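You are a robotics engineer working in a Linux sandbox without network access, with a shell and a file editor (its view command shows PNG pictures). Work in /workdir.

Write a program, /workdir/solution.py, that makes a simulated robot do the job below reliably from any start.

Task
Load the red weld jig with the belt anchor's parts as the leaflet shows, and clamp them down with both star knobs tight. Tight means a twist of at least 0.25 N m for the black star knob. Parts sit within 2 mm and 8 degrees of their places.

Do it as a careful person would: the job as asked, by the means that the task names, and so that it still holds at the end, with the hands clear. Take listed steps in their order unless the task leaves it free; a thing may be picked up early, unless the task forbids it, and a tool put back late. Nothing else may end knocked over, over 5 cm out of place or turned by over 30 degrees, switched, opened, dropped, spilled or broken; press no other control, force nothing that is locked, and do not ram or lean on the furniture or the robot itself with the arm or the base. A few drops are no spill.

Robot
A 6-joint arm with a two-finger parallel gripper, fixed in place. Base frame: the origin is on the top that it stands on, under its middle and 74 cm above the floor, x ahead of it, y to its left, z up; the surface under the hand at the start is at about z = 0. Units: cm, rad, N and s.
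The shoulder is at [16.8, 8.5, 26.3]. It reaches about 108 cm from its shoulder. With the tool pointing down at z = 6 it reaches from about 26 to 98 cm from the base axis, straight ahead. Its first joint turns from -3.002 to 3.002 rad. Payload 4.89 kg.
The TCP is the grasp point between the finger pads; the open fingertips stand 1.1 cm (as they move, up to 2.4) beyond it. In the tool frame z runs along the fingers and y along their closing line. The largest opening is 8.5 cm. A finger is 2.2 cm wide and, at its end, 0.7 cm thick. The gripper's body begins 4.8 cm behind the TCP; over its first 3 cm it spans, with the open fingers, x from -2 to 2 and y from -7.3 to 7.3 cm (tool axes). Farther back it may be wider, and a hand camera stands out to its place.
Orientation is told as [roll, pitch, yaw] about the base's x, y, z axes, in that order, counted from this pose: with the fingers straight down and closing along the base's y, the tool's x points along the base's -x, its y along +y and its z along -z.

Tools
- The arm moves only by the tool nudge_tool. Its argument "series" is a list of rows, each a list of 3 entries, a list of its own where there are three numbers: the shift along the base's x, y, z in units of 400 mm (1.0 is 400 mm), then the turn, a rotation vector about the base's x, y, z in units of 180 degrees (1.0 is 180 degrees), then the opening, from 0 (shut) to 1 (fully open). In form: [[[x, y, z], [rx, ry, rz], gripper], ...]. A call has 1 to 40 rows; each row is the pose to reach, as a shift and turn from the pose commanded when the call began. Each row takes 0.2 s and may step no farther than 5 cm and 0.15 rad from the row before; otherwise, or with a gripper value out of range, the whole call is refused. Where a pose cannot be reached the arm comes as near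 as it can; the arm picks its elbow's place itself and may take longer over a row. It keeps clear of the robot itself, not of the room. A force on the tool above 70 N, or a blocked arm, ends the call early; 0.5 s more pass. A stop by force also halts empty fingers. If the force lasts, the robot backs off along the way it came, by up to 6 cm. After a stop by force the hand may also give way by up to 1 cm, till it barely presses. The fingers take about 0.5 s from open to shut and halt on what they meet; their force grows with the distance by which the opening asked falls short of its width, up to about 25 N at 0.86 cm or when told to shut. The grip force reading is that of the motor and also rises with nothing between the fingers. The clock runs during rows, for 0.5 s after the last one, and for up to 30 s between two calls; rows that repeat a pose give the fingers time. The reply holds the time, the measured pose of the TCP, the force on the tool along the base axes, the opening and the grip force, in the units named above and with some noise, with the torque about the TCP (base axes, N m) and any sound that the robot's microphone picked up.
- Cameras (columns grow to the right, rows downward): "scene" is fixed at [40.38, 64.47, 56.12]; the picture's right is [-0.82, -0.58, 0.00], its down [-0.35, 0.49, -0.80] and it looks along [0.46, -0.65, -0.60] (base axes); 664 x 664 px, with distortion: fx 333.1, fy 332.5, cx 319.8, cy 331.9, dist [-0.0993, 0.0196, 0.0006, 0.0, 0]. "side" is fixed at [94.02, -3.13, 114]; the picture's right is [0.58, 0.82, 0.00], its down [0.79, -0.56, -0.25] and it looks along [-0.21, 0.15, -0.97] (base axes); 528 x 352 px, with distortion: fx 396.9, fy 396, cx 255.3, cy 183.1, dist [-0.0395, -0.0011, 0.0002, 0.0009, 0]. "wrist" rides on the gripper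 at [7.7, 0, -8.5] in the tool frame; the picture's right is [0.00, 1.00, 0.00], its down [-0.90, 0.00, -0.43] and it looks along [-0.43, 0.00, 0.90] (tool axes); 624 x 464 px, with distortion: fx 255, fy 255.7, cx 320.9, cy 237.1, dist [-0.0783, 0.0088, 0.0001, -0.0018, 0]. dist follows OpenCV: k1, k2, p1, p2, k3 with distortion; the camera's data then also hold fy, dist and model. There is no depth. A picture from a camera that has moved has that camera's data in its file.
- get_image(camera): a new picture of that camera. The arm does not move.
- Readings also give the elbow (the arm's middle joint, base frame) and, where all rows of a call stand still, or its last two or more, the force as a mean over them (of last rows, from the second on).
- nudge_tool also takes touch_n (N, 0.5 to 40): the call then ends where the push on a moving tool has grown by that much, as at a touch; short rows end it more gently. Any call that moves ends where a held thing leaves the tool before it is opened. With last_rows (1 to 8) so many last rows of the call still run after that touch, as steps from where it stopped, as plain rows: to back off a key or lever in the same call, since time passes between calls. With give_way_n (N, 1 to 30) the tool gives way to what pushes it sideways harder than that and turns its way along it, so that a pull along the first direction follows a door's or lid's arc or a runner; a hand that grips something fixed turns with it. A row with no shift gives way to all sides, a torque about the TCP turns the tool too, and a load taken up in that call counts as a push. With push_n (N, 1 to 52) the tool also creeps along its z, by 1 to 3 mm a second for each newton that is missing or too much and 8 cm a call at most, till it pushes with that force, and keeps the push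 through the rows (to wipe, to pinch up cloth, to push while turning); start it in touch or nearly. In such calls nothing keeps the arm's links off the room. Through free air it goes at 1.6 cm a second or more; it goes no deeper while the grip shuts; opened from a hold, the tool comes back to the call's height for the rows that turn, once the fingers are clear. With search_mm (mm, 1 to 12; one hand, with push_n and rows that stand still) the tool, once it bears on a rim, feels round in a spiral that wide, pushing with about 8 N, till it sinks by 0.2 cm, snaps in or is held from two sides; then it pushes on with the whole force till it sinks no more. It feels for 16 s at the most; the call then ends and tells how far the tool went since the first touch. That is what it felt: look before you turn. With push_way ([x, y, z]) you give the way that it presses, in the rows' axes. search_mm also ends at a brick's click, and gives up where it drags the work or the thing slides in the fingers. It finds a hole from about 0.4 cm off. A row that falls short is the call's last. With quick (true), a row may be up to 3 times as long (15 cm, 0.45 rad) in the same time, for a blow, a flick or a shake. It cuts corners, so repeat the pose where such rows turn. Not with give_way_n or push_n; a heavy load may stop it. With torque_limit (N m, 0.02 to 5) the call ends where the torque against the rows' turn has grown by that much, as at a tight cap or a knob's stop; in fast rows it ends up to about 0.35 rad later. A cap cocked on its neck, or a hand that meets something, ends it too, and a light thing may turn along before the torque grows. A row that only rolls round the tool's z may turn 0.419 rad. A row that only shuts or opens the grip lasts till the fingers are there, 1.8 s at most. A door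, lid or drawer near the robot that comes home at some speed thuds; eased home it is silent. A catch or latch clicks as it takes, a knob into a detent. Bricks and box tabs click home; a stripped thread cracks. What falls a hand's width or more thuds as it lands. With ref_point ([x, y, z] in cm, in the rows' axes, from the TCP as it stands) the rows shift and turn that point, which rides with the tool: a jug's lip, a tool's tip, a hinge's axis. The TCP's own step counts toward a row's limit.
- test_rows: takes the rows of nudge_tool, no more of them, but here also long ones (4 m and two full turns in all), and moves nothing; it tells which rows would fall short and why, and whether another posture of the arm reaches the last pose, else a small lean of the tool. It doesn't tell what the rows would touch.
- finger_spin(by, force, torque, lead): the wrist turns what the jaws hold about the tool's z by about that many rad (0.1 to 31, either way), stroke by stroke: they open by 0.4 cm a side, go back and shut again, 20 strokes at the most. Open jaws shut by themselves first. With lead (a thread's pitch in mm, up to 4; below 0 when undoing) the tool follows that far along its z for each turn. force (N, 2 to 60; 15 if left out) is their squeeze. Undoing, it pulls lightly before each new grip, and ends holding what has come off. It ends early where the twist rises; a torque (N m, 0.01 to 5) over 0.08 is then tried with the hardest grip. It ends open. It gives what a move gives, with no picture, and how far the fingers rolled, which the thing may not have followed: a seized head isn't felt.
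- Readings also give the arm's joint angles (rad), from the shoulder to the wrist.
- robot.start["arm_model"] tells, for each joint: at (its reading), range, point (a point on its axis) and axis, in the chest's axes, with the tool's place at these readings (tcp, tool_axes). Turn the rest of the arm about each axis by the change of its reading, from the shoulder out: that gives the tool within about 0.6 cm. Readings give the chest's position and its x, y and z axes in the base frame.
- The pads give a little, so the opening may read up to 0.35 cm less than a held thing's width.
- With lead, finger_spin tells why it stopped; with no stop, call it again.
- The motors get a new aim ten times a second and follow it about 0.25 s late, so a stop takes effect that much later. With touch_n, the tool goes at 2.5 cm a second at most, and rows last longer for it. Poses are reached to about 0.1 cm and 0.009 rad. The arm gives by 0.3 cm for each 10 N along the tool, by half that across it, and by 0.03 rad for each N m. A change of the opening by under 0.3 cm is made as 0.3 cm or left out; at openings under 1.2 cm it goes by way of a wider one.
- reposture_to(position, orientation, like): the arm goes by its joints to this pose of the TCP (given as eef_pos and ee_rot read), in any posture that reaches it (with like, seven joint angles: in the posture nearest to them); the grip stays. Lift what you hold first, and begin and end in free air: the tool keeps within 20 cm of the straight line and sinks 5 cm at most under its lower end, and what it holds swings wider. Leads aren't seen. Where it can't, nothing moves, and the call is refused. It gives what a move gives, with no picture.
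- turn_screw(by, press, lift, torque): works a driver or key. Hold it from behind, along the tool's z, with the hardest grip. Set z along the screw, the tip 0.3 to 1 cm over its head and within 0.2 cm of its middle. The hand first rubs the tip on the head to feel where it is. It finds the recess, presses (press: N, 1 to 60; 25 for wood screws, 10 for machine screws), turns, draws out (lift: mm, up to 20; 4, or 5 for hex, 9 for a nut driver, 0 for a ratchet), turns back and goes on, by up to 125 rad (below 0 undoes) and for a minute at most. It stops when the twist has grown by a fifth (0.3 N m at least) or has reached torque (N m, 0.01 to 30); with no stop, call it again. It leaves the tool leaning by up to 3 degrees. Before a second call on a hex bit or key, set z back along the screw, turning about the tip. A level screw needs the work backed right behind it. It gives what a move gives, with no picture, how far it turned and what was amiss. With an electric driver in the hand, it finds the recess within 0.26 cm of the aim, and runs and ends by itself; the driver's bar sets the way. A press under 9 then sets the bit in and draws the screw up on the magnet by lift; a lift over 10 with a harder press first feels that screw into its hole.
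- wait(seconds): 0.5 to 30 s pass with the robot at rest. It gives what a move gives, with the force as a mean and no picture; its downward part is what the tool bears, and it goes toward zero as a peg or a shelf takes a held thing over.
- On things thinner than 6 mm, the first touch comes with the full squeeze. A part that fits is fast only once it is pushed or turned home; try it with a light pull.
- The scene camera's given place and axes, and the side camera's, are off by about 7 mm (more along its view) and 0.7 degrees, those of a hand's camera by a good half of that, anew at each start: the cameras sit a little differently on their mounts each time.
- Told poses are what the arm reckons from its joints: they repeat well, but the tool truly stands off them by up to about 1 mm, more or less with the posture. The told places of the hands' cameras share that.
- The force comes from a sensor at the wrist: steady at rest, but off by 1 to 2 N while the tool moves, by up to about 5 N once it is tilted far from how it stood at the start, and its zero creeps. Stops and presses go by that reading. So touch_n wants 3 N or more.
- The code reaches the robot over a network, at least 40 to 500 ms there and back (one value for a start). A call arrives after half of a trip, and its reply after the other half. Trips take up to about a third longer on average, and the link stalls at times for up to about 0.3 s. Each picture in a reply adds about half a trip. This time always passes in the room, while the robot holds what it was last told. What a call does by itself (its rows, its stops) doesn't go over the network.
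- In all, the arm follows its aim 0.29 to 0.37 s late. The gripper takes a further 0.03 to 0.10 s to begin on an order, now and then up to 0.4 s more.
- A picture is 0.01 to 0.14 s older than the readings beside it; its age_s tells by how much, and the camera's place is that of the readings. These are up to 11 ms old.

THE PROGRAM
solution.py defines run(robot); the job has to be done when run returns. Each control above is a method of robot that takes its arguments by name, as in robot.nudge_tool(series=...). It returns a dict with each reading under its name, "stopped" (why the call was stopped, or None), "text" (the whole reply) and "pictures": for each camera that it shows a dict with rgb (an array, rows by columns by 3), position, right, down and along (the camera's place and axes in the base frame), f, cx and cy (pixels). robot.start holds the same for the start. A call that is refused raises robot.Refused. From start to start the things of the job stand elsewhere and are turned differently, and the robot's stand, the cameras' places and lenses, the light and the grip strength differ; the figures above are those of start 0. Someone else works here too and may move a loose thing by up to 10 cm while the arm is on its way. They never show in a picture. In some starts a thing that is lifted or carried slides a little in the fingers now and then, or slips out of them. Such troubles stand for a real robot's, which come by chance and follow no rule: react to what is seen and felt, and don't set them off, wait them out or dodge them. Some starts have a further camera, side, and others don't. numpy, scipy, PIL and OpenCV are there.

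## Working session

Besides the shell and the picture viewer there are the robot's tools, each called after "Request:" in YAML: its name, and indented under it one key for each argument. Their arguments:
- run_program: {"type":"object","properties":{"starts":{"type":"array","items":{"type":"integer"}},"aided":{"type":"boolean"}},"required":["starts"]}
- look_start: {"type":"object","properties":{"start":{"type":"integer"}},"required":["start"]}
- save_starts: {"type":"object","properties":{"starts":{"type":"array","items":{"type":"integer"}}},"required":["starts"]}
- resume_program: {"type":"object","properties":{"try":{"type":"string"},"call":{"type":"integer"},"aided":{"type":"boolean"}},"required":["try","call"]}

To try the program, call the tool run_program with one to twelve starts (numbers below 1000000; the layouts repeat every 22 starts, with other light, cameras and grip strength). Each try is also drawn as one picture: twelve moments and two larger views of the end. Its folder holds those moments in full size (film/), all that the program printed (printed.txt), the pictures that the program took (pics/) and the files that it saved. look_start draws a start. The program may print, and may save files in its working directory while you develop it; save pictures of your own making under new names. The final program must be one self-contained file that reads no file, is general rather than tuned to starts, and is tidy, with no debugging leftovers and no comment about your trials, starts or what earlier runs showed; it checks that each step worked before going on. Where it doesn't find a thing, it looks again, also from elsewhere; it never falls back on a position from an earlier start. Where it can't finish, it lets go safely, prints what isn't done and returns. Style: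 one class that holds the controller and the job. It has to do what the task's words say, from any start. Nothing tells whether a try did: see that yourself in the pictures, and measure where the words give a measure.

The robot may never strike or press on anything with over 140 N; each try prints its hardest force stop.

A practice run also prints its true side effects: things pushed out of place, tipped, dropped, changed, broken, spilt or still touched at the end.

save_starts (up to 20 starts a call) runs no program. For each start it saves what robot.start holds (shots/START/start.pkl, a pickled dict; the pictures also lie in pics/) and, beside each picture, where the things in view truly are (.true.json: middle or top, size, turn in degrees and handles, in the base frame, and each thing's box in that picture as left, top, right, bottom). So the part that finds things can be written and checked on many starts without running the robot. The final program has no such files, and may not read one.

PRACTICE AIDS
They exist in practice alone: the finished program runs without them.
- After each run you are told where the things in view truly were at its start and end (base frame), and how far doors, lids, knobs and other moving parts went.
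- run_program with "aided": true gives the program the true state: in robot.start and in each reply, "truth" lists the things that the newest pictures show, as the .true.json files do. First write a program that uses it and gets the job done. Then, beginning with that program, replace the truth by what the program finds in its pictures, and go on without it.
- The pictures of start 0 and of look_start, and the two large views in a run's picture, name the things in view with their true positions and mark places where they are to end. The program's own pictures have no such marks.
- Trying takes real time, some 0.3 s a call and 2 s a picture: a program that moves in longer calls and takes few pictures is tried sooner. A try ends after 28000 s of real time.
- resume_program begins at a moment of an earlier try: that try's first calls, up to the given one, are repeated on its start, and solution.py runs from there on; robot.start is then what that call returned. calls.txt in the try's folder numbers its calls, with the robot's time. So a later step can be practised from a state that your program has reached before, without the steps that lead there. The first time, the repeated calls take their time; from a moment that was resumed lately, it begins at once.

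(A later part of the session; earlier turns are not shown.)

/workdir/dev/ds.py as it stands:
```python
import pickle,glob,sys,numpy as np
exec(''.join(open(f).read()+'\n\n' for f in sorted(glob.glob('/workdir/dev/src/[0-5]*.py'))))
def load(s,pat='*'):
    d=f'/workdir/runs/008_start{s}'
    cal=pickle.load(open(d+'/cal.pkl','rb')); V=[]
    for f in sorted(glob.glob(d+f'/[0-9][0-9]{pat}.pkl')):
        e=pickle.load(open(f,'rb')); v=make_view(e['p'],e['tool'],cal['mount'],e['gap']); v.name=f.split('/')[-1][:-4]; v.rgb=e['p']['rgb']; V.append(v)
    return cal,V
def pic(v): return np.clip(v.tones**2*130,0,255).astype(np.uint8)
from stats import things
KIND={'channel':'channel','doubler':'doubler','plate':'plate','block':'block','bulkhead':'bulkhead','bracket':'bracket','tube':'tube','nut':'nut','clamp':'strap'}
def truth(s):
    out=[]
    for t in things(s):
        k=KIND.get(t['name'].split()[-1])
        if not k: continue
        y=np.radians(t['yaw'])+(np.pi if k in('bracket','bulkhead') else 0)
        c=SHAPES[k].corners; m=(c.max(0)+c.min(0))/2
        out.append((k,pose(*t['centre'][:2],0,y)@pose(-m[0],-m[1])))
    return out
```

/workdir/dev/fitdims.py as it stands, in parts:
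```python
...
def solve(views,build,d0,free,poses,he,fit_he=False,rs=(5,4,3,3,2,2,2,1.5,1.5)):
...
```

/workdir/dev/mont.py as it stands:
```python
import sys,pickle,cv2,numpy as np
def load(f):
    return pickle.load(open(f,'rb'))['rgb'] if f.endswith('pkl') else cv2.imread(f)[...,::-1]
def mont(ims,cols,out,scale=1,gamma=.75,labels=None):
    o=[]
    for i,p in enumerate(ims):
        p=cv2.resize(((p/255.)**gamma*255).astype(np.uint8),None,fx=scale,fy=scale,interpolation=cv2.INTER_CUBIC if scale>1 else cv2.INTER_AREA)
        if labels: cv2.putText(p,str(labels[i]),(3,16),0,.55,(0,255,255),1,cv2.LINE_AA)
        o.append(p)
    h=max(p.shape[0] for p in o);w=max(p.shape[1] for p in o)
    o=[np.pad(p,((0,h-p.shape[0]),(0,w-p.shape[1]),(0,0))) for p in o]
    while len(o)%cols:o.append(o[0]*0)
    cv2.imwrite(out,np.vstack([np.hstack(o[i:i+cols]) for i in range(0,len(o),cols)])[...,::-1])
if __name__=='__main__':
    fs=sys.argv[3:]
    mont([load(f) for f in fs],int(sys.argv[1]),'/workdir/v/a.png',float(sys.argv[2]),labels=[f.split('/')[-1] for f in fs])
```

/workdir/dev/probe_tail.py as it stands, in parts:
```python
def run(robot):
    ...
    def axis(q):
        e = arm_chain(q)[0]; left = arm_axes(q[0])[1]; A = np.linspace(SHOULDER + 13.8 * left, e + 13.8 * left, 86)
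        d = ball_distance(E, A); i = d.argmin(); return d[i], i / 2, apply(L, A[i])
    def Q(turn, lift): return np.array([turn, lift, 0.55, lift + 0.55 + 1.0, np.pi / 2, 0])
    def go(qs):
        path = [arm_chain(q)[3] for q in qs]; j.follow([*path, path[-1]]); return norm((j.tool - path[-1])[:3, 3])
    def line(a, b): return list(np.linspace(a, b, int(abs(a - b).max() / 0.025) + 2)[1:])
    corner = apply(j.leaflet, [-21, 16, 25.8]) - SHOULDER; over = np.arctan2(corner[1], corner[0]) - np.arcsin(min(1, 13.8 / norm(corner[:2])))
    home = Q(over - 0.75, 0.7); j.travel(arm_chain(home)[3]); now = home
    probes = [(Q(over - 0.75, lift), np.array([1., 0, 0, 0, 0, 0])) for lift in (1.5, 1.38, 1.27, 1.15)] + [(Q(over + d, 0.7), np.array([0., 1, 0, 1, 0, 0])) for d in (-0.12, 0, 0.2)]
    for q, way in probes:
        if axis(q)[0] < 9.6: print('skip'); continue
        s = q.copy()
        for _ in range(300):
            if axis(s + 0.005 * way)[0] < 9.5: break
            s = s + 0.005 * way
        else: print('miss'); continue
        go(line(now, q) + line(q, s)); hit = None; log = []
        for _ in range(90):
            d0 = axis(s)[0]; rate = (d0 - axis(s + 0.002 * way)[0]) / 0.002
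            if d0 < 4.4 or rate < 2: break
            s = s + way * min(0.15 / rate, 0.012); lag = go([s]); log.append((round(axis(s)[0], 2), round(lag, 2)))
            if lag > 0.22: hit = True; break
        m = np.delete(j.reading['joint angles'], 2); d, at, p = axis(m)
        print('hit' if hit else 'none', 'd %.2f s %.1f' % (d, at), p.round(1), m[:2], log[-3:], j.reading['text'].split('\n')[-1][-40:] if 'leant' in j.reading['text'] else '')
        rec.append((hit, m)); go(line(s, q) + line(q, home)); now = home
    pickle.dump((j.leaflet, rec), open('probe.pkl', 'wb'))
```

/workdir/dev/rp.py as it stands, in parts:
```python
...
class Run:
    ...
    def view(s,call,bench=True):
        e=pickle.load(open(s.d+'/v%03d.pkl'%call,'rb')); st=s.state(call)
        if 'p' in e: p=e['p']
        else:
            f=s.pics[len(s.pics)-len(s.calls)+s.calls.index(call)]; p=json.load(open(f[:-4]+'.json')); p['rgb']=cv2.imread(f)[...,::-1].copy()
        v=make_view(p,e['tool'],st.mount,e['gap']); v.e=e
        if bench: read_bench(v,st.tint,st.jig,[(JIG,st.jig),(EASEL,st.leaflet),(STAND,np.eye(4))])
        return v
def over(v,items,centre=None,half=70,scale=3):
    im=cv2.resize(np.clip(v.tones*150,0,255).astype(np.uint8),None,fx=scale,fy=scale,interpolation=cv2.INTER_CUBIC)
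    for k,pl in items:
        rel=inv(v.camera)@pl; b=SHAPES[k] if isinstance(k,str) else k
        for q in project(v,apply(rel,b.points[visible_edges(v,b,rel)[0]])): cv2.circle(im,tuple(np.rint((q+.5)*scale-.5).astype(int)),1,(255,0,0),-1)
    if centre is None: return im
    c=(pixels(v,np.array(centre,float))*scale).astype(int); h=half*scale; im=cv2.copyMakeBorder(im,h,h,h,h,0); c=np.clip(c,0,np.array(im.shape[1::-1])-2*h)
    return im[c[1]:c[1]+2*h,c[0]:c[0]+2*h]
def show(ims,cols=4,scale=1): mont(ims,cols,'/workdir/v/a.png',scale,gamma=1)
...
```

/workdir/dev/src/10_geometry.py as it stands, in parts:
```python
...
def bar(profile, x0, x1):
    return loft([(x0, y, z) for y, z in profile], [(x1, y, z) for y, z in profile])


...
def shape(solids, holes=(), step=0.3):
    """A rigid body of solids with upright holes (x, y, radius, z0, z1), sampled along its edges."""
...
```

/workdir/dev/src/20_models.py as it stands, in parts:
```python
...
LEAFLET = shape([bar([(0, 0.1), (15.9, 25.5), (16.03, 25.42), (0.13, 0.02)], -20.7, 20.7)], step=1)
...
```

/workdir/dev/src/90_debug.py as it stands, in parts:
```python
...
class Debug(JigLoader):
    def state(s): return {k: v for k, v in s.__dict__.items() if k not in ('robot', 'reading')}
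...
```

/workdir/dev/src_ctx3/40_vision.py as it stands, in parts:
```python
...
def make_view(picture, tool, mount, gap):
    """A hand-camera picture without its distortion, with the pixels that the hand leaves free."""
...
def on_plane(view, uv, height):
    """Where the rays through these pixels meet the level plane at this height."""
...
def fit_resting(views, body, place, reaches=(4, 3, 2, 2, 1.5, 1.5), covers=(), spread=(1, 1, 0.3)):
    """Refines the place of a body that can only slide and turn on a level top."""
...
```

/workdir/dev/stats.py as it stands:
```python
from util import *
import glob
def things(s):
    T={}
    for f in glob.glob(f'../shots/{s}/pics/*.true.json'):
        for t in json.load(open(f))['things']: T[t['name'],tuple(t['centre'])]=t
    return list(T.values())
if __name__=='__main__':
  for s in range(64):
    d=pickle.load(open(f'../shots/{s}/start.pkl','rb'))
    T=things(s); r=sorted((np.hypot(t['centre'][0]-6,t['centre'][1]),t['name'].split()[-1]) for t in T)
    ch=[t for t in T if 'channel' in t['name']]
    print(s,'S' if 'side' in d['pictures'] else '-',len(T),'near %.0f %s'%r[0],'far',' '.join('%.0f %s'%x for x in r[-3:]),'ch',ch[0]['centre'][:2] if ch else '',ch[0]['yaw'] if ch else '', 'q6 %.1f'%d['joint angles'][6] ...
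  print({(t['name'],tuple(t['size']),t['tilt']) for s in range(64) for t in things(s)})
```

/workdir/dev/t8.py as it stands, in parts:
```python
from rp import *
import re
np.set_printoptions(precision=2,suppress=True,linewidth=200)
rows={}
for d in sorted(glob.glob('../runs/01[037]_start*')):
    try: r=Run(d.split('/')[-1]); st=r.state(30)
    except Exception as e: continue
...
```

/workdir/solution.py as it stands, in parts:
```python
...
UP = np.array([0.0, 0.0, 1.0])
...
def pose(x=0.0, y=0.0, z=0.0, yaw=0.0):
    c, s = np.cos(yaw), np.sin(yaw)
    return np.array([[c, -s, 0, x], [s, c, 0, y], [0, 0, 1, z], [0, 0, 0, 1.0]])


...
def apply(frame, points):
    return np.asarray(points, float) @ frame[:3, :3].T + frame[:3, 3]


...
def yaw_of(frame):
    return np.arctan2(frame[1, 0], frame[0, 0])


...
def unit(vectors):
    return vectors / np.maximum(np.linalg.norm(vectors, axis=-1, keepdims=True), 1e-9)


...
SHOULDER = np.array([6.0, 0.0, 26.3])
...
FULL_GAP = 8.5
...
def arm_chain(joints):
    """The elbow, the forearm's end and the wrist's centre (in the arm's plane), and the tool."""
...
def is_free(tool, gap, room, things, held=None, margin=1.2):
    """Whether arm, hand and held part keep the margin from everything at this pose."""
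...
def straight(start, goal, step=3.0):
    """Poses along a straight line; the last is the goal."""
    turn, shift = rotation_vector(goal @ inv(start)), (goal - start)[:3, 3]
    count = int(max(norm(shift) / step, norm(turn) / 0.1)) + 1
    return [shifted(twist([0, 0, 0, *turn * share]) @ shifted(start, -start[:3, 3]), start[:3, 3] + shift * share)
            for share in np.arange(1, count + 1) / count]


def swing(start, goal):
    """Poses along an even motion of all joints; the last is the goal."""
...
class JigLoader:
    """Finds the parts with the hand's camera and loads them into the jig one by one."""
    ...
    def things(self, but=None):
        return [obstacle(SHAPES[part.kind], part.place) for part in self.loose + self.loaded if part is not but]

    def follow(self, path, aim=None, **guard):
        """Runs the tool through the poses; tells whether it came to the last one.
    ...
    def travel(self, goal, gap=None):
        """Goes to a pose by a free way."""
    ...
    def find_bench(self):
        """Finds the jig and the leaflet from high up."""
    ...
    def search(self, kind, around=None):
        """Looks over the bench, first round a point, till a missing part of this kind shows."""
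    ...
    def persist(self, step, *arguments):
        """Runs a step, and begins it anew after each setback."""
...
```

Request:
run_program:
  starts: [19,20,12]

```text
start 19: the program crashed; ended at 42 s after 23 calls; force stops 0; side effects: none; picture: runs/022_start19/film.png
truly, at the start (base frame, cm): long channel middle [73.4, 5.3, 1.4], turned 48.0 degrees; deep doubler middle [48.6, -14.4, 2.1], turned -111.0 degrees; shallow closing plate middle [76.3, 45.5, 0.8], turned 176.0 degrees; copper backing block middle [45.0, -1.5, 0.7], turned -38.0 degrees; black bulkhead middle [41.6, -23.0, 2.0], turned -15.0 degrees; gold angle bracket middle [31.3, -15.1, 2.0], turned -62.0 degrees; crush tube middle [59.5, -3.1, 2.0], turned 49.0 degrees; square weld nut middle [60.0, -10.9, 0.5], turned -151.0 degrees; square weld nut middle [41.3, -5.9, 0.5], turned 160.0 degrees; yellow strap clamp middle [55.8, -6.1, 0.7], turned -135.0 degrees; copper backing block middle [99.3, 31.9, 0.7], turned -159.0 degrees; black bulkhead middle [70.6, 59.9, 2.0], turned -29.0 degrees; gold angle bracket middle [85.9, 36.8, 2.0], turned -122.0 degrees; crush tube middle [69.6, 34.8, 2.0], turned 70.0 degrees; square weld nut middle [93.1, 38.2, 0.5], turned -18.0 degrees; square weld nut middle [98.0, 40.2, 0.5], turned -56.0 degrees
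truly, at the end (base frame, cm): long channel middle [73.4, 5.3, 1.4], turned 48.0 degrees; deep doubler middle [48.6, -14.4, 2.1], turned -111.0 degrees; shallow closing plate middle [76.3, 45.5, 0.8], turned 176.0 degrees; copper backing block middle [45.0, -1.5, 0.7], turned -38.0 degrees; black bulkhead middle [41.6, -23.0, 2.0], turned -15.0 degrees; gold angle bracket middle [31.3, -15.1, 2.0], turned -62.0 degrees; crush tube middle [59.5, -3.1, 2.0], turned 49.0 degrees; square weld nut middle [60.0, -10.9, 0.5], turned -151.0 degrees; square weld nut middle [41.3, -5.9, 0.5], turned 160.0 degrees; yellow strap clamp middle [55.8, -6.1, 0.7], turned -135.0 degrees; copper backing block middle [99.3, 31.9, 0.7], turned -159.0 degrees; black bulkhead middle [70.6, 59.9, 2.0], turned -29.0 degrees; gold angle bracket middle [85.9, 36.8, 2.0], turned -122.0 degrees; crush tube middle [69.6, 34.8, 2.0], turned 70.0 degrees; square weld nut middle [93.1, 38.2, 0.5], turned -18.0 degrees; square weld nut middle [98.0, 40.2, 0.5], turned -56.0 degrees
Traceback (most recent call last):
  File "solution.py", line 1618, in run
    home = Q(over - 0.75, 0.7); j.travel(arm_chain(home)[3]); now = home
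                                ~~~~~~~~^^^^^^^^^^^^^^^^^^^^
  File "solution.py", line 1266, in travel
    raise Setback("there is no free way")
<run_path>.Setback: there is no free way

start 20: the program crashed; ended at 43 s after 18 calls; force stops 0; side effects: none; picture: runs/022_start20/film.png
truly, at the start (base frame, cm): long channel middle [75.1, 9.6, 1.4], turned 50.0 degrees; deep doubler middle [38.8, 5.1, 2.1], turned 60.0 degrees; shallow closing plate middle [68.5, 49.6, 0.8], turned 111.0 degrees; copper backing block middle [44.1, -19.8, 0.7], turned -74.0 degrees; black bulkhead middle [46.3, -9.6, 2.0], turned -18.0 degrees; gold angle bracket middle [31.5, -18.2, 2.0], turned -51.0 degrees; crush tube middle [25.0, -3.2, 2.0], turned -116.0 degrees; square weld nut middle [53.0, -3.0, 0.5], turned 122.0 degrees; square weld nut middle [33.8, -6.1, 0.5], turned 94.0 degrees; yellow strap clamp middle [45.9, 20.1, 0.7], turned 142.0 degrees; copper backing block middle [65.3, 37.8, 0.7], turned -116.0 degrees; black bulkhead middle [94.2, 38.8, 2.0], turned 74.0 degrees; gold angle bracket middle [76.4, 56.1, 2.0], turned -162.0 degrees; crush tube middle [77.8, 33.9, 2.0], turned 100.0 degrees; square weld nut middle [96.5, 49.4, 0.5], turned -164.0 degrees; square weld nut middle [103.6, 33.3, 0.5], turned -12.0 degrees
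truly, at the end (base frame, cm): long channel middle [75.1, 9.6, 1.4], turned 50.0 degrees; deep doubler middle [38.8, 5.1, 2.1], turned 60.0 degrees; shallow closing plate middle [68.5, 49.6, 0.8], turned 111.0 degrees; copper backing block middle [44.1, -19.8, 0.7], turned -74.0 degrees; black bulkhead middle [46.3, -9.6, 2.0], turned -18.0 degrees; gold angle bracket middle [31.5, -18.2, 2.0], turned -51.0 degrees; crush tube middle [25.0, -3.2, 2.0], turned -116.0 degrees; square weld nut middle [53.0, -3.0, 0.5], turned 122.0 degrees; square weld nut middle [33.8, -6.1, 0.5], turned 94.0 degrees; yellow strap clamp middle [45.9, 20.1, 0.7], turned 142.0 degrees; copper backing block middle [65.3, 37.8, 0.7], turned -116.0 degrees; black bulkhead middle [94.2, 38.8, 2.0], turned 74.0 degrees; gold angle bracket middle [76.4, 56.1, 2.0], turned -162.0 degrees; crush tube middle [77.8, 33.9, 2.0], turned 100.0 degrees; square weld nut middle [96.5, 49.4, 0.5], turned -164.0 degrees; square weld nut middle [103.6, 33.3, 0.5], turned -12.0 degrees
Traceback (most recent call last):
  File "solution.py", line 1608, in run
    j = JigLoader(robot); j.persist(j.survey); L = inv(j.leaflet); E = j.room.furniture[-1]
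                          ~~~~~~~~~^^^^^^^^^^
  File "solution.py", line 1576, in persist
    return step(*arguments)
  File "solution.py", line 1316, in survey
    views = [self.find_bench()]
             ~~~~~~~~~~~~~~~^^
  File "solution.py", line 1302, in find_bench
    self.travel(raised(self.tool, 45, 6), FULL_GAP)
    ~~~~~~~~~~~^^^^^^^^^^^^^^^^^^^^^^^^^^^^^^^^^^^^
  File "solution.py", line 1266, in travel
    raise Setback("there is no free way")
<run_path>.Setback: there is no free way

start 12: the program crashed; ended at 338 s after 150 calls; force stops 1, the hardest at 88 N; side effects: none; picture: runs/022_start12/film.png
truly, at the start (base frame, cm): long channel middle [72.0, 11.3, 1.4], turned 48.0 degrees; deep doubler middle [43.6, 24.4, 2.1], turned 49.0 degrees; shallow closing plate middle [76.4, 71.5, 0.7], turned -23.0 degrees; copper backing block middle [27.3, 18.1, 0.7], turned -108.0 degrees; black bulkhead middle [56.0, -1.5, 2.0], turned 43.0 degrees; gold angle bracket middle [36.3, 5.5, 2.0], turned 91.0 degrees; crush tube middle [31.7, -5.9, 2.0], turned -16.0 degrees; square weld nut middle [47.7, 1.9, 0.5], turned -144.0 degrees; square weld nut middle [60.7, -4.1, 0.5], turned -91.0 degrees; yellow strap clamp middle [40.1, -13.2, 0.7], turned 76.0 degrees; copper backing block middle [52.1, 33.1, 0.7], turned 33.0 degrees; black bulkhead middle [80.1, 44.6, 2.0], turned 31.0 degrees; gold angle bracket middle [73.0, 49.5, 2.0], turned -15.0 degrees; crush tube middle [59.5, 41.7, 2.0], turned -170.0 degrees; square weld nut middle [82.3, 54.8, 0.5], turned -139.0 degrees; square weld nut middle [88.8, 39.4, 0.5], turned -11.0 degrees
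truly, at the end (base frame, cm): long channel middle [72.0, 11.3, 1.4], turned 48.0 degrees; deep doubler middle [43.6, 24.4, 2.1], turned 49.0 degrees; shallow closing plate middle [76.4, 71.5, 0.7], turned -23.0 degrees; copper backing block middle [27.3, 18.1, 0.7], turned -108.0 degrees; black bulkhead middle [56.0, -1.5, 2.0], turned 43.0 degrees; gold angle bracket middle [36.3, 5.5, 2.0], turned 91.0 degrees; crush tube middle [31.7, -5.9, 2.0], turned -16.0 degrees; square weld nut middle [47.7, 1.9, 0.5], turned -144.0 degrees; square weld nut middle [60.7, -4.1, 0.5], turned -91.0 degrees; yellow strap clamp middle [40.1, -13.2, 0.7], turned 76.0 degrees; copper backing block middle [52.1, 33.1, 0.7], turned 33.0 degrees; black bulkhead middle [80.1, 44.6, 2.0], turned 31.0 degrees; gold angle bracket middle [73.0, 49.5, 2.0], turned -15.0 degrees; crush tube middle [59.5, 41.7, 2.0], turned -170.0 degrees; square weld nut middle [82.3, 54.8, 0.5], turned -139.0 degrees; square weld nut middle [88.8, 39.4, 0.5], turned -11.0 degrees
none d 4.38 s 38.0 [-21.9  12.8  29.1] [0.66  1.497] [(np.float64(4.59), np.float64(0.06)), (np.float64(4.44), np.float64(0.09)), (np.float64(4.29), np.float64(0.11))]  0.0], [0.0, 1.0, 0.0], [0.0, 0.0, 1.0]]
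none d 7.86 s 38.0 [-22.7  15.3  33.5] [0.717 1.381] [(np.float64(7.97), np.float64(0.05)), (np.float64(7.92), np.float64(0.11)), (np.float64(7.9), np.float64(0.05))] 
miss
miss
none d 4.35 s 37.5 [-22.1  11.5  27.1] [0.623 1.55 ] [(np.float64(4.58), np.float64(0.07)), (np.float64(4.43), np.float64(0.07)), (np.float64(4.27), np.float64(0.1))] 
hit d 6.35 s 38.5 [-22.1  16.3  32. ] [0.747 1.421] [(np.float64(6.64), np.float64(0.15)), (np.float64(6.49), np.float64(0.06)), (np.float64(6.34), np.float64(0.22))]  0.0], [0.0, 1.0, 0.0], [0.0, 0.0, 1.0]]
Traceback (most recent call last):
  File "solution.py", line 1631, in run
    s = s + way * min(0.15 / rate, 0.012); lag = go([s]); log.append((round(axis(s)[0], 2), round(lag, 2)))
                                                 ~~^^^^^
  File "solution.py", line 1615, in go
    path = [arm_chain(q)[3] for q in qs]; j.follow([*path, path[-1]]); return norm((j.tool - path[-1])[:3, 3])
                                          ~~~~~~~~^^^^^^^^^^^^^^^^^^^
  File "solution.py", line 1239, in follow
    self.reading = self.robot.nudge_tool(series=rows, **guard)
                   ~~~~~~~~~~~~~~~~~~~~~^^^^^^^^^^^^^^^^^^^^^^
Refused: row 1 steps farther than a row can; nothing moved
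```

```bash
cd /workdir/dev && python3 - <<'E'
s=open('probe_tail.py').read()
s=s.replace("j = JigLoader(robot); j.persist(j.survey);","""import re
    j = JigLoader(robot); j.find_bench(); top = [0]
    def force():
        m = re.search(r'so far: (\\d+)', j.reading['text']); return int(m.group(1)) if m else 0
   """)
s=s.replace("home = Q(over - 0.75, 0.7); j.travel(arm_chain(home)[3]); now = home","home = Q(over - 0.5, 0.7); j.follow(swing(j.tool, arm_chain(home)[3])); now = home")
s=s.replace("Q(over - 0.75, lift)","Q(over - 0.5, lift)").replace("(1.5, 1.38, 1.27, 1.15)","(1.55, 1.46, 1.33, 1.2)").replace("(-0.12, 0, 0.2)","(0.03, 0.2)")
s=s.replace("log.append((round(axis(s)[0], 2), round(lag, 2)))","log.append('%.1f:%.2f:%d' % (axis(s)[0], lag, force()))").replace("if lag > 0.22: hit = True; break","if force() > top[0] or lag > 0.3: hit = True; top[0] = force(); break")
s=s.replace("log[-3:], j.reading['text'].split('\\n')[-1][-40:] if 'leant' in j.reading['text'] else '')","*log[-5:])").replace("if axis(q)[0] < 9.6","if axis(q)[0] < 8.6").replace("< 9.5: break","< 8.5: break").replace("d0 < 4.4","d0 < 3.5")
s=s.replace("path = [arm_chain(q)[3] for q in qs];","path = [arm_chain(q)[3] for q in qs]; path = straight(j.tool, path[0]) + path[1:];")
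open('probe_tail.py','w').write(s)
E
cat src/[0-6]*.py probe_tail.py > ../solution.py; python3 -m py_compile ../solution.py; cat ../runs/022_start20/calls.txt | tail -19 | tr '\n' ';'
```

```text
1 2.1 s nudge_tool;2 5.0 s nudge_tool;3 5.1 s get_image;4 10.7 s nudge_tool;5 10.8 s get_image;6 13.8 s nudge_tool;7 13.8 s get_image;8 17.6 s nudge_tool;9 17.7 s get_image;10 21.5 s nudge_tool;11 21.6 s get_image;12 24.5 s nudge_tool;13 24.6 s get_image;14 28.5 s nudge_tool;15 31.9 s nudge_tool;16 35.9 s nudge_tool;17 39.8 s nudge_tool;18 43.0 s nudge_tool;
```

Request:
run_program:
  starts: [19,20]

```text
start 19: the program ran to its end; ended at 141 s after 86 calls; force stops 0; side effects: anchor leaflet is still touched; picture: runs/023_start19/film.png
truly, at the start (base frame, cm): long channel middle [73.4, 5.3, 1.4], turned 48.0 degrees; deep doubler middle [48.6, -14.4, 2.1], turned -111.0 degrees; shallow closing plate middle [76.3, 45.5, 0.8], turned 176.0 degrees; copper backing block middle [45.0, -1.5, 0.7], turned -38.0 degrees; black bulkhead middle [41.6, -23.0, 2.0], turned -15.0 degrees; gold angle bracket middle [31.3, -15.1, 2.0], turned -62.0 degrees; crush tube middle [59.5, -3.1, 2.0], turned 49.0 degrees; square weld nut middle [60.0, -10.9, 0.5], turned -151.0 degrees; square weld nut middle [41.3, -5.9, 0.5], turned 160.0 degrees; yellow strap clamp middle [55.8, -6.1, 0.7], turned -135.0 degrees; copper backing block middle [99.3, 31.9, 0.7], turned -159.0 degrees; black bulkhead middle [70.6, 59.9, 2.0], turned -29.0 degrees; gold angle bracket middle [85.9, 36.8, 2.0], turned -122.0 degrees; crush tube middle [69.6, 34.8, 2.0], turned 70.0 degrees; square weld nut middle [93.1, 38.2, 0.5], turned -18.0 degrees; square weld nut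 middle [98.0, 40.2, 0.5], turned -56.0 degrees
truly, at the end (base frame, cm): long channel middle [73.4, 5.3, 1.4], turned 48.0 degrees; deep doubler middle [48.6, -14.4, 2.1], turned -111.0 degrees; shallow closing plate middle [76.3, 45.5, 0.8], turned 176.0 degrees; copper backing block middle [45.0, -1.5, 0.7], turned -38.0 degrees; black bulkhead middle [41.6, -23.0, 2.0], turned -15.0 degrees; gold angle bracket middle [31.3, -15.1, 2.0], turned -62.0 degrees; crush tube middle [59.5, -3.1, 2.0], turned 49.0 degrees; square weld nut middle [60.0, -10.9, 0.5], turned -151.0 degrees; square weld nut middle [41.3, -5.9, 0.5], turned 160.0 degrees; yellow strap clamp middle [55.8, -6.1, 0.7], turned -135.0 degrees; copper backing block middle [99.3, 31.9, 0.7], turned -159.0 degrees; black bulkhead middle [70.6, 59.9, 2.0], turned -29.0 degrees; gold angle bracket middle [85.9, 36.8, 2.0], turned -122.0 degrees; crush tube middle [69.6, 34.8, 2.0], turned 70.0 degrees; square weld nut middle [93.1, 38.2, 0.5], turned -18.0 degrees; square weld nut middle [98.0, 40.2, 0.5], turned -56.0 degrees
skip
skip
skip
skip
none d 3.42 s 11.5 [-21.4  17.6  29.1] [-0.12   1.328] 4.0:0.09:0 3.8:0.11:0 3.7:0.04:0 3.6:0.12:0 3.4:0.09:0
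hit d 3.55 s 15.5 [-18.6  17.3  29.3] [0.047 1.377] 4.1:0.07:0 4.0:0.06:0 3.8:0.14:0 3.7:0.16:0 3.5:0.06:34

start 20: the program ran to its end; ended at 106 s after 59 calls; force stops 0; side effects: none; picture: runs/023_start20/film.png
truly, at the start (base frame, cm): long channel middle [75.1, 9.6, 1.4], turned 50.0 degrees; deep doubler middle [38.8, 5.1, 2.1], turned 60.0 degrees; shallow closing plate middle [68.5, 49.6, 0.8], turned 111.0 degrees; copper backing block middle [44.1, -19.8, 0.7], turned -74.0 degrees; black bulkhead middle [46.3, -9.6, 2.0], turned -18.0 degrees; gold angle bracket middle [31.5, -18.2, 2.0], turned -51.0 degrees; crush tube middle [25.0, -3.2, 2.0], turned -116.0 degrees; square weld nut middle [53.0, -3.0, 0.5], turned 122.0 degrees; square weld nut middle [33.8, -6.1, 0.5], turned 94.0 degrees; yellow strap clamp middle [45.9, 20.1, 0.7], turned 142.0 degrees; copper backing block middle [65.3, 37.8, 0.7], turned -116.0 degrees; black bulkhead middle [94.2, 38.8, 2.0], turned 74.0 degrees; gold angle bracket middle [76.4, 56.1, 2.0], turned -162.0 degrees; crush tube middle [77.8, 33.9, 2.0], turned 100.0 degrees; square weld nut middle [96.5, 49.4, 0.5], turned -164.0 degrees; square weld nut middle [103.6, 33.3, 0.5], turned -12.0 degrees
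truly, at the end (base frame, cm): long channel middle [75.1, 9.6, 1.4], turned 50.0 degrees; deep doubler middle [38.8, 5.1, 2.1], turned 60.0 degrees; shallow closing plate middle [68.5, 49.6, 0.8], turned 111.0 degrees; copper backing block middle [44.1, -19.8, 0.7], turned -74.0 degrees; black bulkhead middle [46.3, -9.6, 2.0], turned -18.0 degrees; gold angle bracket middle [31.5, -18.2, 2.0], turned -51.0 degrees; crush tube middle [25.0, -3.2, 2.0], turned -116.0 degrees; square weld nut middle [53.0, -3.0, 0.5], turned 122.0 degrees; square weld nut middle [33.8, -6.1, 0.5], turned 94.0 degrees; yellow strap clamp middle [45.9, 20.1, 0.7], turned 142.0 degrees; copper backing block middle [65.3, 37.8, 0.7], turned -116.0 degrees; black bulkhead middle [94.2, 38.8, 2.0], turned 74.0 degrees; gold angle bracket middle [76.4, 56.1, 2.0], turned -162.0 degrees; crush tube middle [77.8, 33.9, 2.0], turned 100.0 degrees; square weld nut middle [96.5, 49.4, 0.5], turned -164.0 degrees; square weld nut middle [103.6, 33.3, 0.5], turned -12.0 degrees
skip
skip
skip
skip
hit d 4.44 s 17.5 [-21.8  16.9  30.1] [0.45  1.349] 5.1:0.05:0 4.9:0.05:0 4.8:0.15:0 4.6:0.07:0 4.5:0.03:34
hit d 5.39 s 19.5 [-21.3  19.9  30. ] [0.62  1.379] 6.0:0.04:34 5.8:0.06:34 5.7:0.06:34 5.6:0.06:34 5.4:0.38:34
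```

```bash
cd /workdir/dev && python3 -c "
from rp import *
ims=[]
for r,fs in (('023_start19',(0,7,11)),('022_start12',(0,5,11))):
    F=sorted(glob.glob(f'/workdir/runs/{r}/film/*.png'))
    ims+=[cv2.imread(F[i])[...,::-1] for i in fs]
print([i.shape for i in ims])
show(ims,3,0.8)
"
```

```text
[(400, 640, 3), (400, 640, 3), (400, 640, 3), (400, 640, 3), (400, 640, 3), (400, 640, 3)]
```

View /workdir/v/a.png

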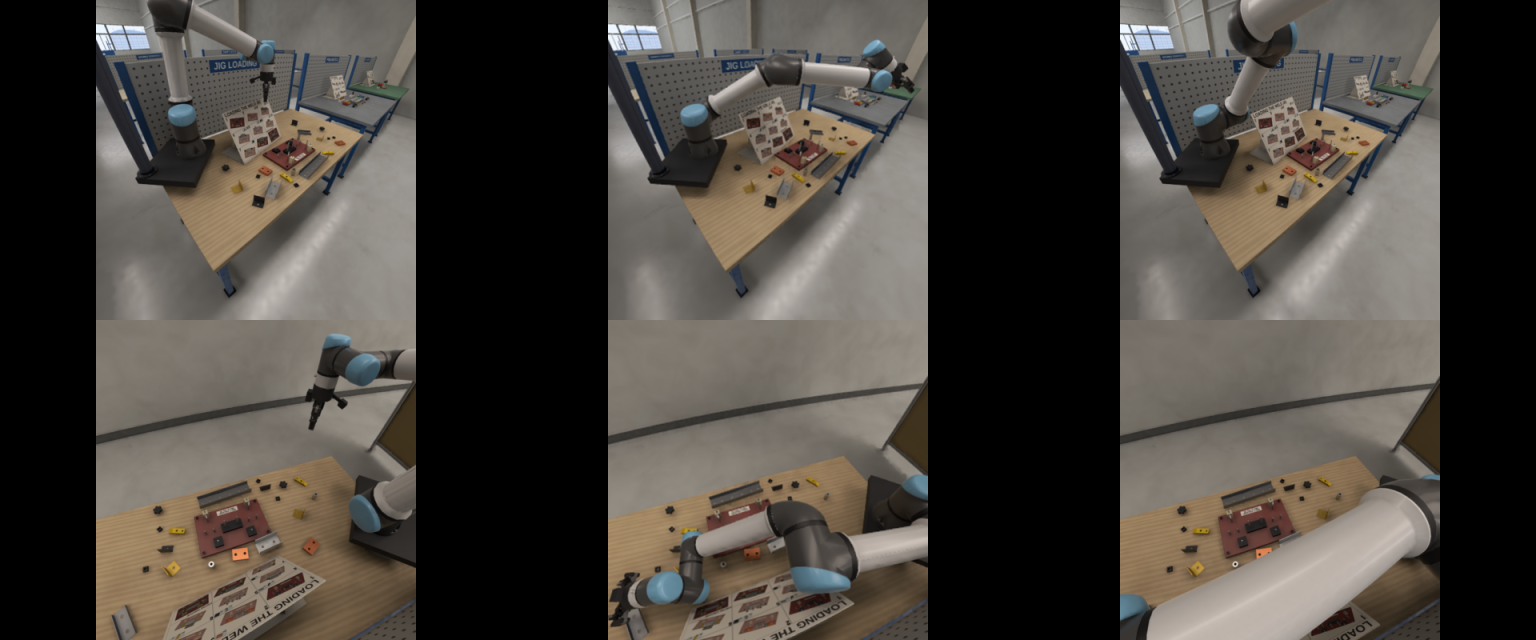

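```bash
cd /workdir/dev && cat > probe_tail.py <<'E'

def run(robot):
    import pickle
    j = JigLoader(robot); j.persist(j.survey); out = []
    for eye, at in (((-45, 12, 22), (-15, 13, 12)), ((-38, 28, 30), (-10, 16, 12)), ((-8, 30, 46), (0, 18, 15)), ((10, 22, 44), (15, 17, 20)), ((42, 22, 30), (15, 14, 12)), ((42, 8, 28), (15, 13, 12))):
        eye, at = apply(j.leaflet, eye), apply(j.leaflet, at); z = unit(at - eye); done = False
        for roll in (0, np.pi, 0.8, -0.8, 1.6, -1.6, 2.4, -2.4):
            x = unit(np.cross(z, UP)); C = np.eye(4); C[:3] = np.column_stack([x, np.cross(z, x), z, eye]); T = C @ pose(yaw=roll) @ inv(j.mount)
            if is_free(T, FULL_GAP, j.room, j.things(), margin=1.6):
                try: j.travel(T)
                except Setback: continue
                out.append((robot.get_image(camera='wrist')['pictures']['wrist'], j.tool)); done = True; break
        print(done)
    pickle.dump((j.leaflet, j.mount, j.jig, out), open('probe.pkl', 'wb'))
E
cat src/[0-6]*.py probe_tail.py > ../solution.py; python3 -m py_compile ../solution.py; python3 - <<'E'
from ds import *
for s in range(22):
    w=pickle.load(open(f'worlds/{s}.pkl','rb')); L=inv(w['jig'])@w['leaflet']; print(s,'shoulder in leaflet',apply(inv(w['leaflet']),SHOULDER)[:2].round(0),'leaflet in jig',L[:2,3].round(1),round(57.3*yaw_of(L)),end=' | ' if s%2==0 else '\n')
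E
```

```text
0 shoulder in leaflet [-51.  10.] leaflet in jig [-4.6 16.3] 0 | 1 shoulder in leaflet [-44.   3.] leaflet in jig [ 2.9 19.2] 1
2 shoulder in leaflet [56.  4.] leaflet in jig [-0.8 17.1] 0 | 3 shoulder in leaflet [-62.  14.] leaflet in jig [ 7.3 21.5] 9
4 shoulder in leaflet [63.  8.] leaflet in jig [-7.5 13.3] 0 | 5 shoulder in leaflet [61.  6.] leaflet in jig [-5.2 20.7] -5
6 shoulder in leaflet [-52.   2.] leaflet in jig [-4.2 20.8] -4 | 7 shoulder in leaflet [-46.  -8.] leaflet in jig [-8.8 17.1] -8
8 shoulder in leaflet [56.  5.] leaflet in jig [-1.6 20.4] -1 | 9 shoulder in leaflet [-49.  -1.] leaflet in jig [-5.6 21.2] -7
10 shoulder in leaflet [-49.  11.] leaflet in jig [-0.9 20.5] 6 | 11 shoulder in leaflet [-56.   9.] leaflet in jig [ 1.1 21.1] 4
12 shoulder in leaflet [-61.  11.] leaflet in jig [ 6.8 20.6] 10 | 13 shoulder in leaflet [ 51. -29.] leaflet in jig [ 3.3 14.7] 0
14 shoulder in leaflet [ 61. -29.] leaflet in jig [-4.8 19.5] -4 | 15 shoulder in leaflet [-55.  23.] leaflet in jig [ 5.2 18.7] 16
16 shoulder in leaflet [-50.   5.] leaflet in jig [-0.5 19.6] -1 | 17 shoulder in leaflet [54.  5.] leaflet in jig [ 1.5 21.8] -6
18 shoulder in leaflet [-47.  -2.] leaflet in jig [-7.1 20.7] 4 | 19 shoulder in leaflet [-38.  21.] leaflet in jig [-9.1 12.8] 10
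20 shoulder in leaflet [-43.  10.] leaflet in jig [-7.4 18.1] 2 | 21 shoulder in leaflet [57.  0.] leaflet in jig [-1.5 21.9] 2
```

Request:
run_program:
  starts: [14]

```text
start 14: the program ran to its end; ended at 64 s after 29 calls; force stops 0; side effects: none; picture: runs/024_start14/film.png
truly, at the start (base frame, cm): long channel middle [64.5, 2.4, 1.4], turned -178.0 degrees; deep doubler middle [88.5, -25.7, 2.1], turned 163.0 degrees; shallow closing plate middle [25.9, -1.6, 0.8], turned -172.0 degrees; copper backing block middle [81.9, -13.5, 0.7], turned 134.0 degrees; black bulkhead middle [92.2, -15.7, 2.0], turned 86.0 degrees; gold angle bracket middle [102.5, -33.3, 2.0], turned 118.0 degrees; crush tube middle [101.5, -0.7, 2.0], turned -52.0 degrees; square weld nut middle [78.5, -21.2, 0.5], turned -142.0 degrees; square weld nut middle [73.6, -27.0, 0.5], turned 154.0 degrees; yellow strap clamp middle [97.1, -6.3, 0.7], turned -66.0 degrees; copper backing block middle [35.3, -13.1, 0.7], turned -143.0 degrees; black bulkhead middle [38.0, -24.0, 2.0], turned 23.0 degrees; gold angle bracket middle [36.7, -33.5, 2.0], turned 102.0 degrees; crush tube middle [58.5, -3.3, 2.0], turned 5.0 degrees; square weld nut middle [26.7, -10.5, 0.5], turned -58.0 degrees; square weld nut middle [26.2, -16.0, 0.5], turned -61.0 degrees
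truly, at the end (base frame, cm): long channel middle [64.5, 2.4, 1.4], turned -178.0 degrees; deep doubler middle [88.5, -25.7, 2.1], turned 163.0 degrees; shallow closing plate middle [25.9, -1.6, 0.8], turned -172.0 degrees; copper backing block middle [81.9, -13.5, 0.7], turned 134.0 degrees; black bulkhead middle [92.2, -15.7, 2.0], turned 86.0 degrees; gold angle bracket middle [102.5, -33.3, 2.0], turned 118.0 degrees; crush tube middle [101.5, -0.7, 2.0], turned -52.0 degrees; square weld nut middle [78.5, -21.2, 0.5], turned -142.0 degrees; square weld nut middle [73.6, -27.0, 0.5], turned 154.0 degrees; yellow strap clamp middle [97.1, -6.3, 0.7], turned -66.0 degrees; copper backing block middle [35.3, -13.1, 0.7], turned -143.0 degrees; black bulkhead middle [38.0, -24.0, 2.0], turned 23.0 degrees; gold angle bracket middle [36.7, -33.5, 2.0], turned 102.0 degrees; crush tube middle [58.5, -3.3, 2.0], turned 5.0 degrees; square weld nut middle [26.7, -10.5, 0.5], turned -58.0 degrees; square weld nut middle [26.2, -16.0, 0.5], turned -61.0 degrees
False
False
False
True
True
True
```

```bash
cd /workdir/dev && python3 -c "
from rp import *
L,mount,jig,out=pickle.load(open('/workdir/runs/024_start14/probe.pkl','rb'))
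ims=[over(make_view(p,t,mount,8.5),[(LEAFLET,L)],scale=1) for p,t in out]
F=sorted(glob.glob('/workdir/runs/024_start14/film/*.png')); ims.append(cv2.resize(cv2.imread(F[0])[...,::-1],(711,510)))
show(ims,2,1)
"
```

```text
(no output)
```

View /workdir/v/a.png

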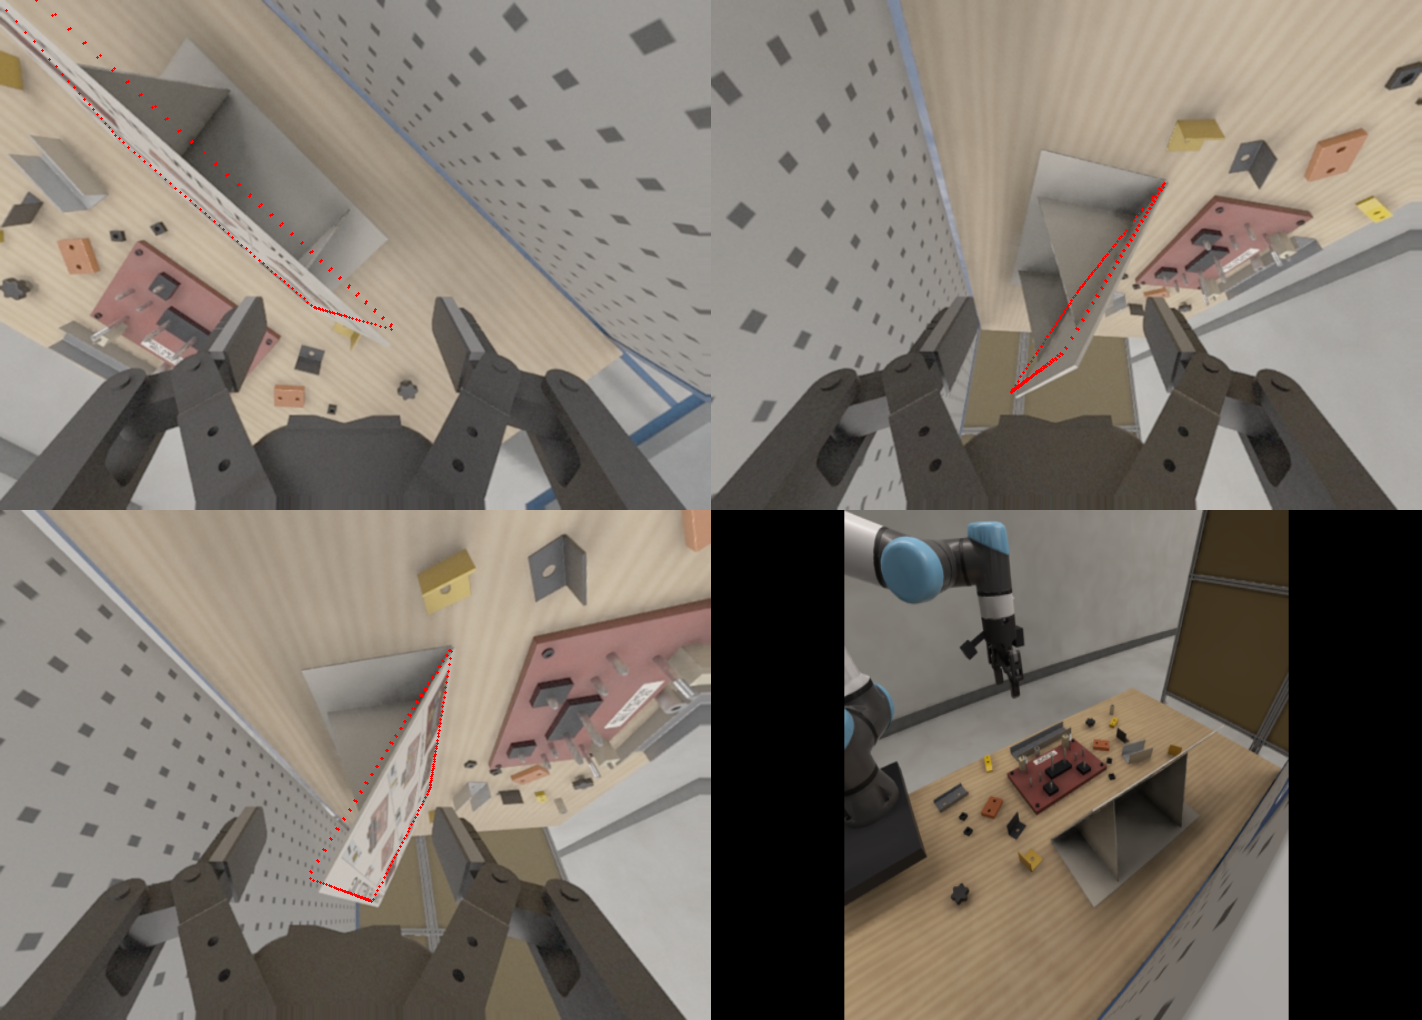

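```bash
cd /workdir/dev && cat > t11.py <<'E'
from rp import *
from scipy.optimize import least_squares
L,mount,jig,out=pickle.load(open('/workdir/runs/024_start14/probe.pkl','rb'))
V=[make_view(p,t,mount,8.5) for p,t in out]
def ray(v,uv):
    d=v.camera[:3,:3]@np.array([*((np.array(uv)-v.centre)/v.focal),1]); return apply(inv(L),v.camera[:3,3]), inv(L)[:3,:3]@unit(d)
def tri(obs):
    A=np.zeros((3,3)); b=np.zeros(3); R=[ray(V[i],uv) for i,uv in obs]
    for o,d in R: M=np.eye(3)-np.outer(d,d); A+=M; b+=M@o
    p=np.linalg.solve(A,b); return p.round(2),[round(norm(np.cross(p-o,d)),2) for o,d in R]
print('top far',tri([(0,(391,344)),(1,(1017-711,397)),(2,(320,890-510))]))
print('top near',tri([(1,(1077-711,367)),(2,(378,905-510))]))
print('base back near',apply(inv(L),on_plane(V[1],(1043-711,151),0)).round(1),apply(inv(L),on_plane(V[2],(302,671-510),0)).round(1))
print('base back',apply(inv(L),on_plane(V[0],(187,39),0)).round(1),apply(inv(L),on_plane(V[0],(387,239),0)).round(1))
print('gusset foot',apply(inv(L),on_plane(V[0],(230,91),0.2)).round(1),apply(inv(L),on_plane(V[0],(349,210),0.2)).round(1),apply(inv(L),on_plane(V[1],(1037-711,197),0.2)).round(1))
print('front',apply(inv(L),on_plane(V[1],(1165-711,183),0)).round(1),apply(inv(L),on_plane(V[2],(452,648-510),0)).round(1))
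ims=[over(V[1],[],scale=4)[1200:1700,1100:1700],over(V[2],[],scale=4)[1250:1750,1150:1750],over(V[0],[],scale=4)[1100:1600,1100:1700],over(V[0],[],scale=4)[100:600,200:800]]
show(ims,2,1)
E
python3 t11.py
```

```text
top far (array([19.  , 16.84, 27.81]), [np.float64(1.33), np.float64(2.47), np.float64(2.12)])
top near (array([11.91, 11.5 , 26.2 ]), [np.float64(1.09), np.float64(1.09)])
base back near [20.7 18.8  0. ] [20.6 19.2  0. ]
base back [-21.   18.7   0. ] [21. 19.  0.]
gusset foot [-12.5  17.8   0.2] [12.7 17.9  0.2] [12.3 18.   0.2]
front [20.4 -0.2  0. ] [20.5 -0.1  0. ]
```

View /workdir/v/a.png

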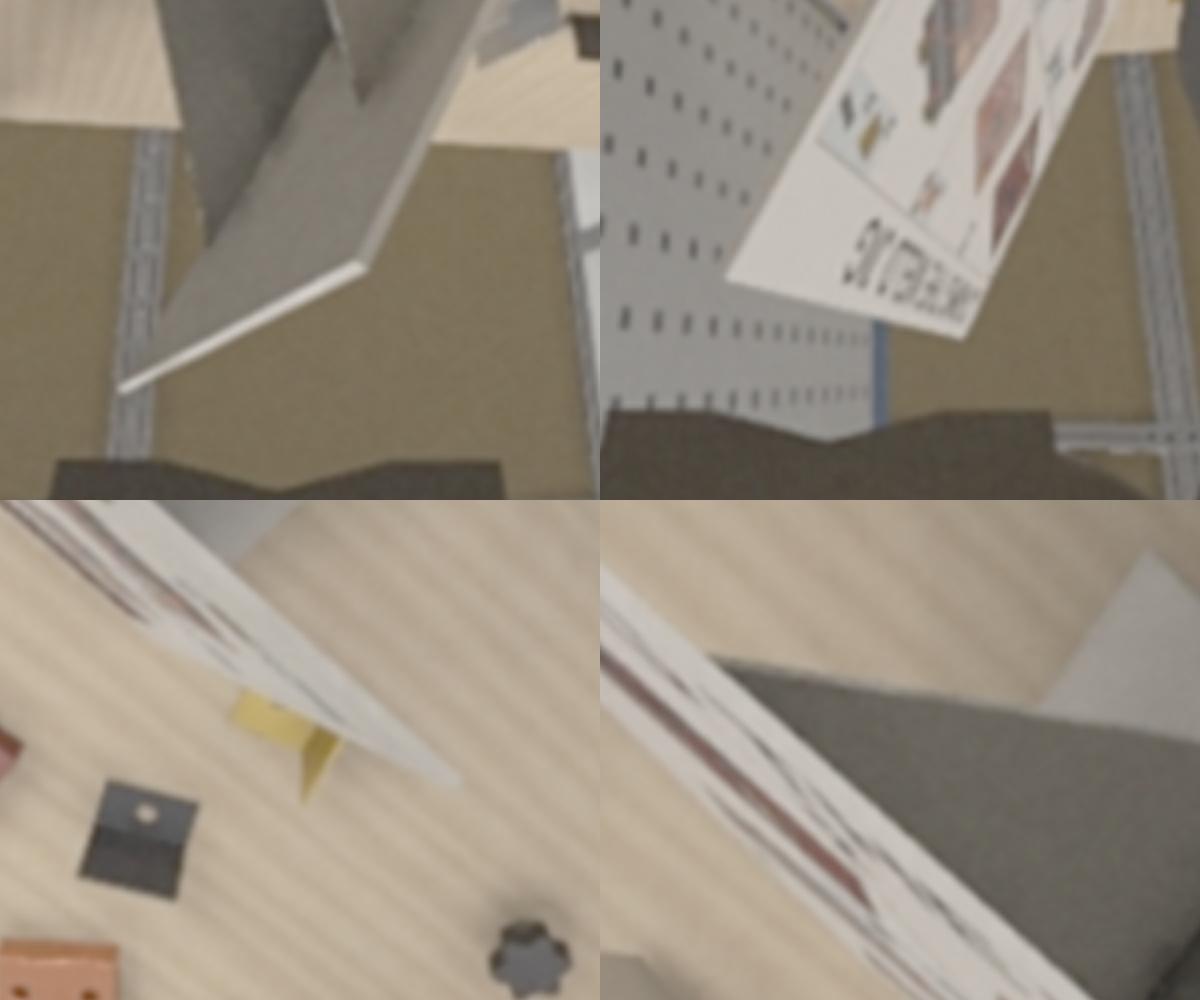

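```bash
cd /workdir/dev && sed -i "s/^print('top far'.*/print('near',tri([(0,(391,345)),(1,(366.5,366.5)),(2,(319.5,381))]))/; s/^print('top near'.*/print('far',tri([(1,(305,397)),(2,(378.5,397))]))/; /^ims=/d; /^show/d" t11.py && cat >> t11.py <<'E'
print('gusset top', [ (lambda o,d:(o+d*(12.5-o[0])/d[0]).round(1))(*ray(V[1],(365,325))), (lambda o,d:(o+d*(-12.5-o[0])/d[0]).round(1))(*ray(V[1],(327,361)))])
# parametric fit over many runs
def body(h,a,w=20.7,t=0.3):
    u=np.array([np.cos(a),np.sin(a)]); n=np.array([u[1],-u[0]])
    return shape([bar([(0,0.1),(0,0.1)+h*u,(0,0.1)+h*u+t*n,(0,0.1)+t*n*[1,0.3]],-w,w)],step=1)
for name in ('020_start19','020_start20','020_start18','020_start21','013_start12','017_start14','017_start16'):
    r=Run(name); st=r.state(0); views=[r.view(c,False) for c in r.calls[:11]]; res=[]
    for h,a in ((30,58),(29.7,60),(30,60),(30.5,60),(30,61),(30,62),(29.5,62),(30.5,62),(30,63),(30,65)):
        b=body(h,np.radians(a)); p,s=fit_resting(views,b,st.leaflet,(6,4,3,2,2,1.5),spread=(2,2,.1)); res.append('%.1f/%d:%.2f'%(h,a,s))
    print(name,*res,flush=True)
E
python3 t11.py
```

```text
near (array([21.  , 14.87, 26.5 ]), [np.float64(0.21), np.float64(0.08), np.float64(0.14)])
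far (array([-21.73,  14.58,  26.54]), [np.float64(0.12), np.float64(0.12)])
base back near [20.7 18.8  0. ] [20.6 19.2  0. ]
base back [-21.   18.7   0. ] [21. 19.  0.]
gusset foot [-12.5  17.8   0.2] [12.7 17.9  0.2] [12.3 18.   0.2]
front [20.4 -0.2  0. ] [20.5 -0.1  0. ]
gusset top [array([12.5, 12. , 20.4]), array([-12.5,  11.9,  20.5])]
020_start19 30.0/58:0.52 29.7/60:0.53 30.0/60:0.53 30.5/60:0.55 30.0/61:0.54 30.0/62:0.52 29.5/62:0.54 30.5/62:0.54 30.0/63:0.55 30.0/65:0.52
020_start20 30.0/58:0.52 29.7/60:0.56 30.0/60:0.55 30.5/60:0.57 30.0/61:0.55 30.0/62:0.52 29.5/62:0.55 30.5/62:0.59 30.0/63:0.52 30.0/65:0.50
020_start18 30.0/58:0.49 29.7/60:0.50 30.0/60:0.58 30.5/60:0.52 30.0/61:0.53 30.0/62:0.51 29.5/62:0.54 30.5/62:0.58 30.0/63:0.55 30.0/65:0.51
020_start21 30.0/58:0.62 29.7/60:0.59 30.0/60:0.59 30.5/60:0.59 30.0/61:0.60 30.0/62:0.62 29.5/62:0.62 30.5/62:0.62 30.0/63:0.62 30.0/65:0.61
013_start12 30.0/58:0.42 29.7/60:0.46 30.0/60:0.46 30.5/60:0.48 30.0/61:0.53 30.0/62:0.56 29.5/62:0.57 30.5/62:0.59 30.0/63:0.56 30.0/65:0.55
017_start14 30.0/58:0.57 29.7/60:0.51 30.0/60:0.56 30.5/60:0.52 30.0/61:0.50 30.0/62:0.51 29.5/62:0.53 30.5/62:0.57 30.0/63:0.52 30.0/65:0.45
017_start16 30.0/58:0.57 29.7/60:0.55 30.0/60:0.56 30.5/60:0.56 30.0/61:0.53 30.0/62:0.53 29.5/62:0.55 30.5/62:0.57 30.0/63:0.55 30.0/65:0.58
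```

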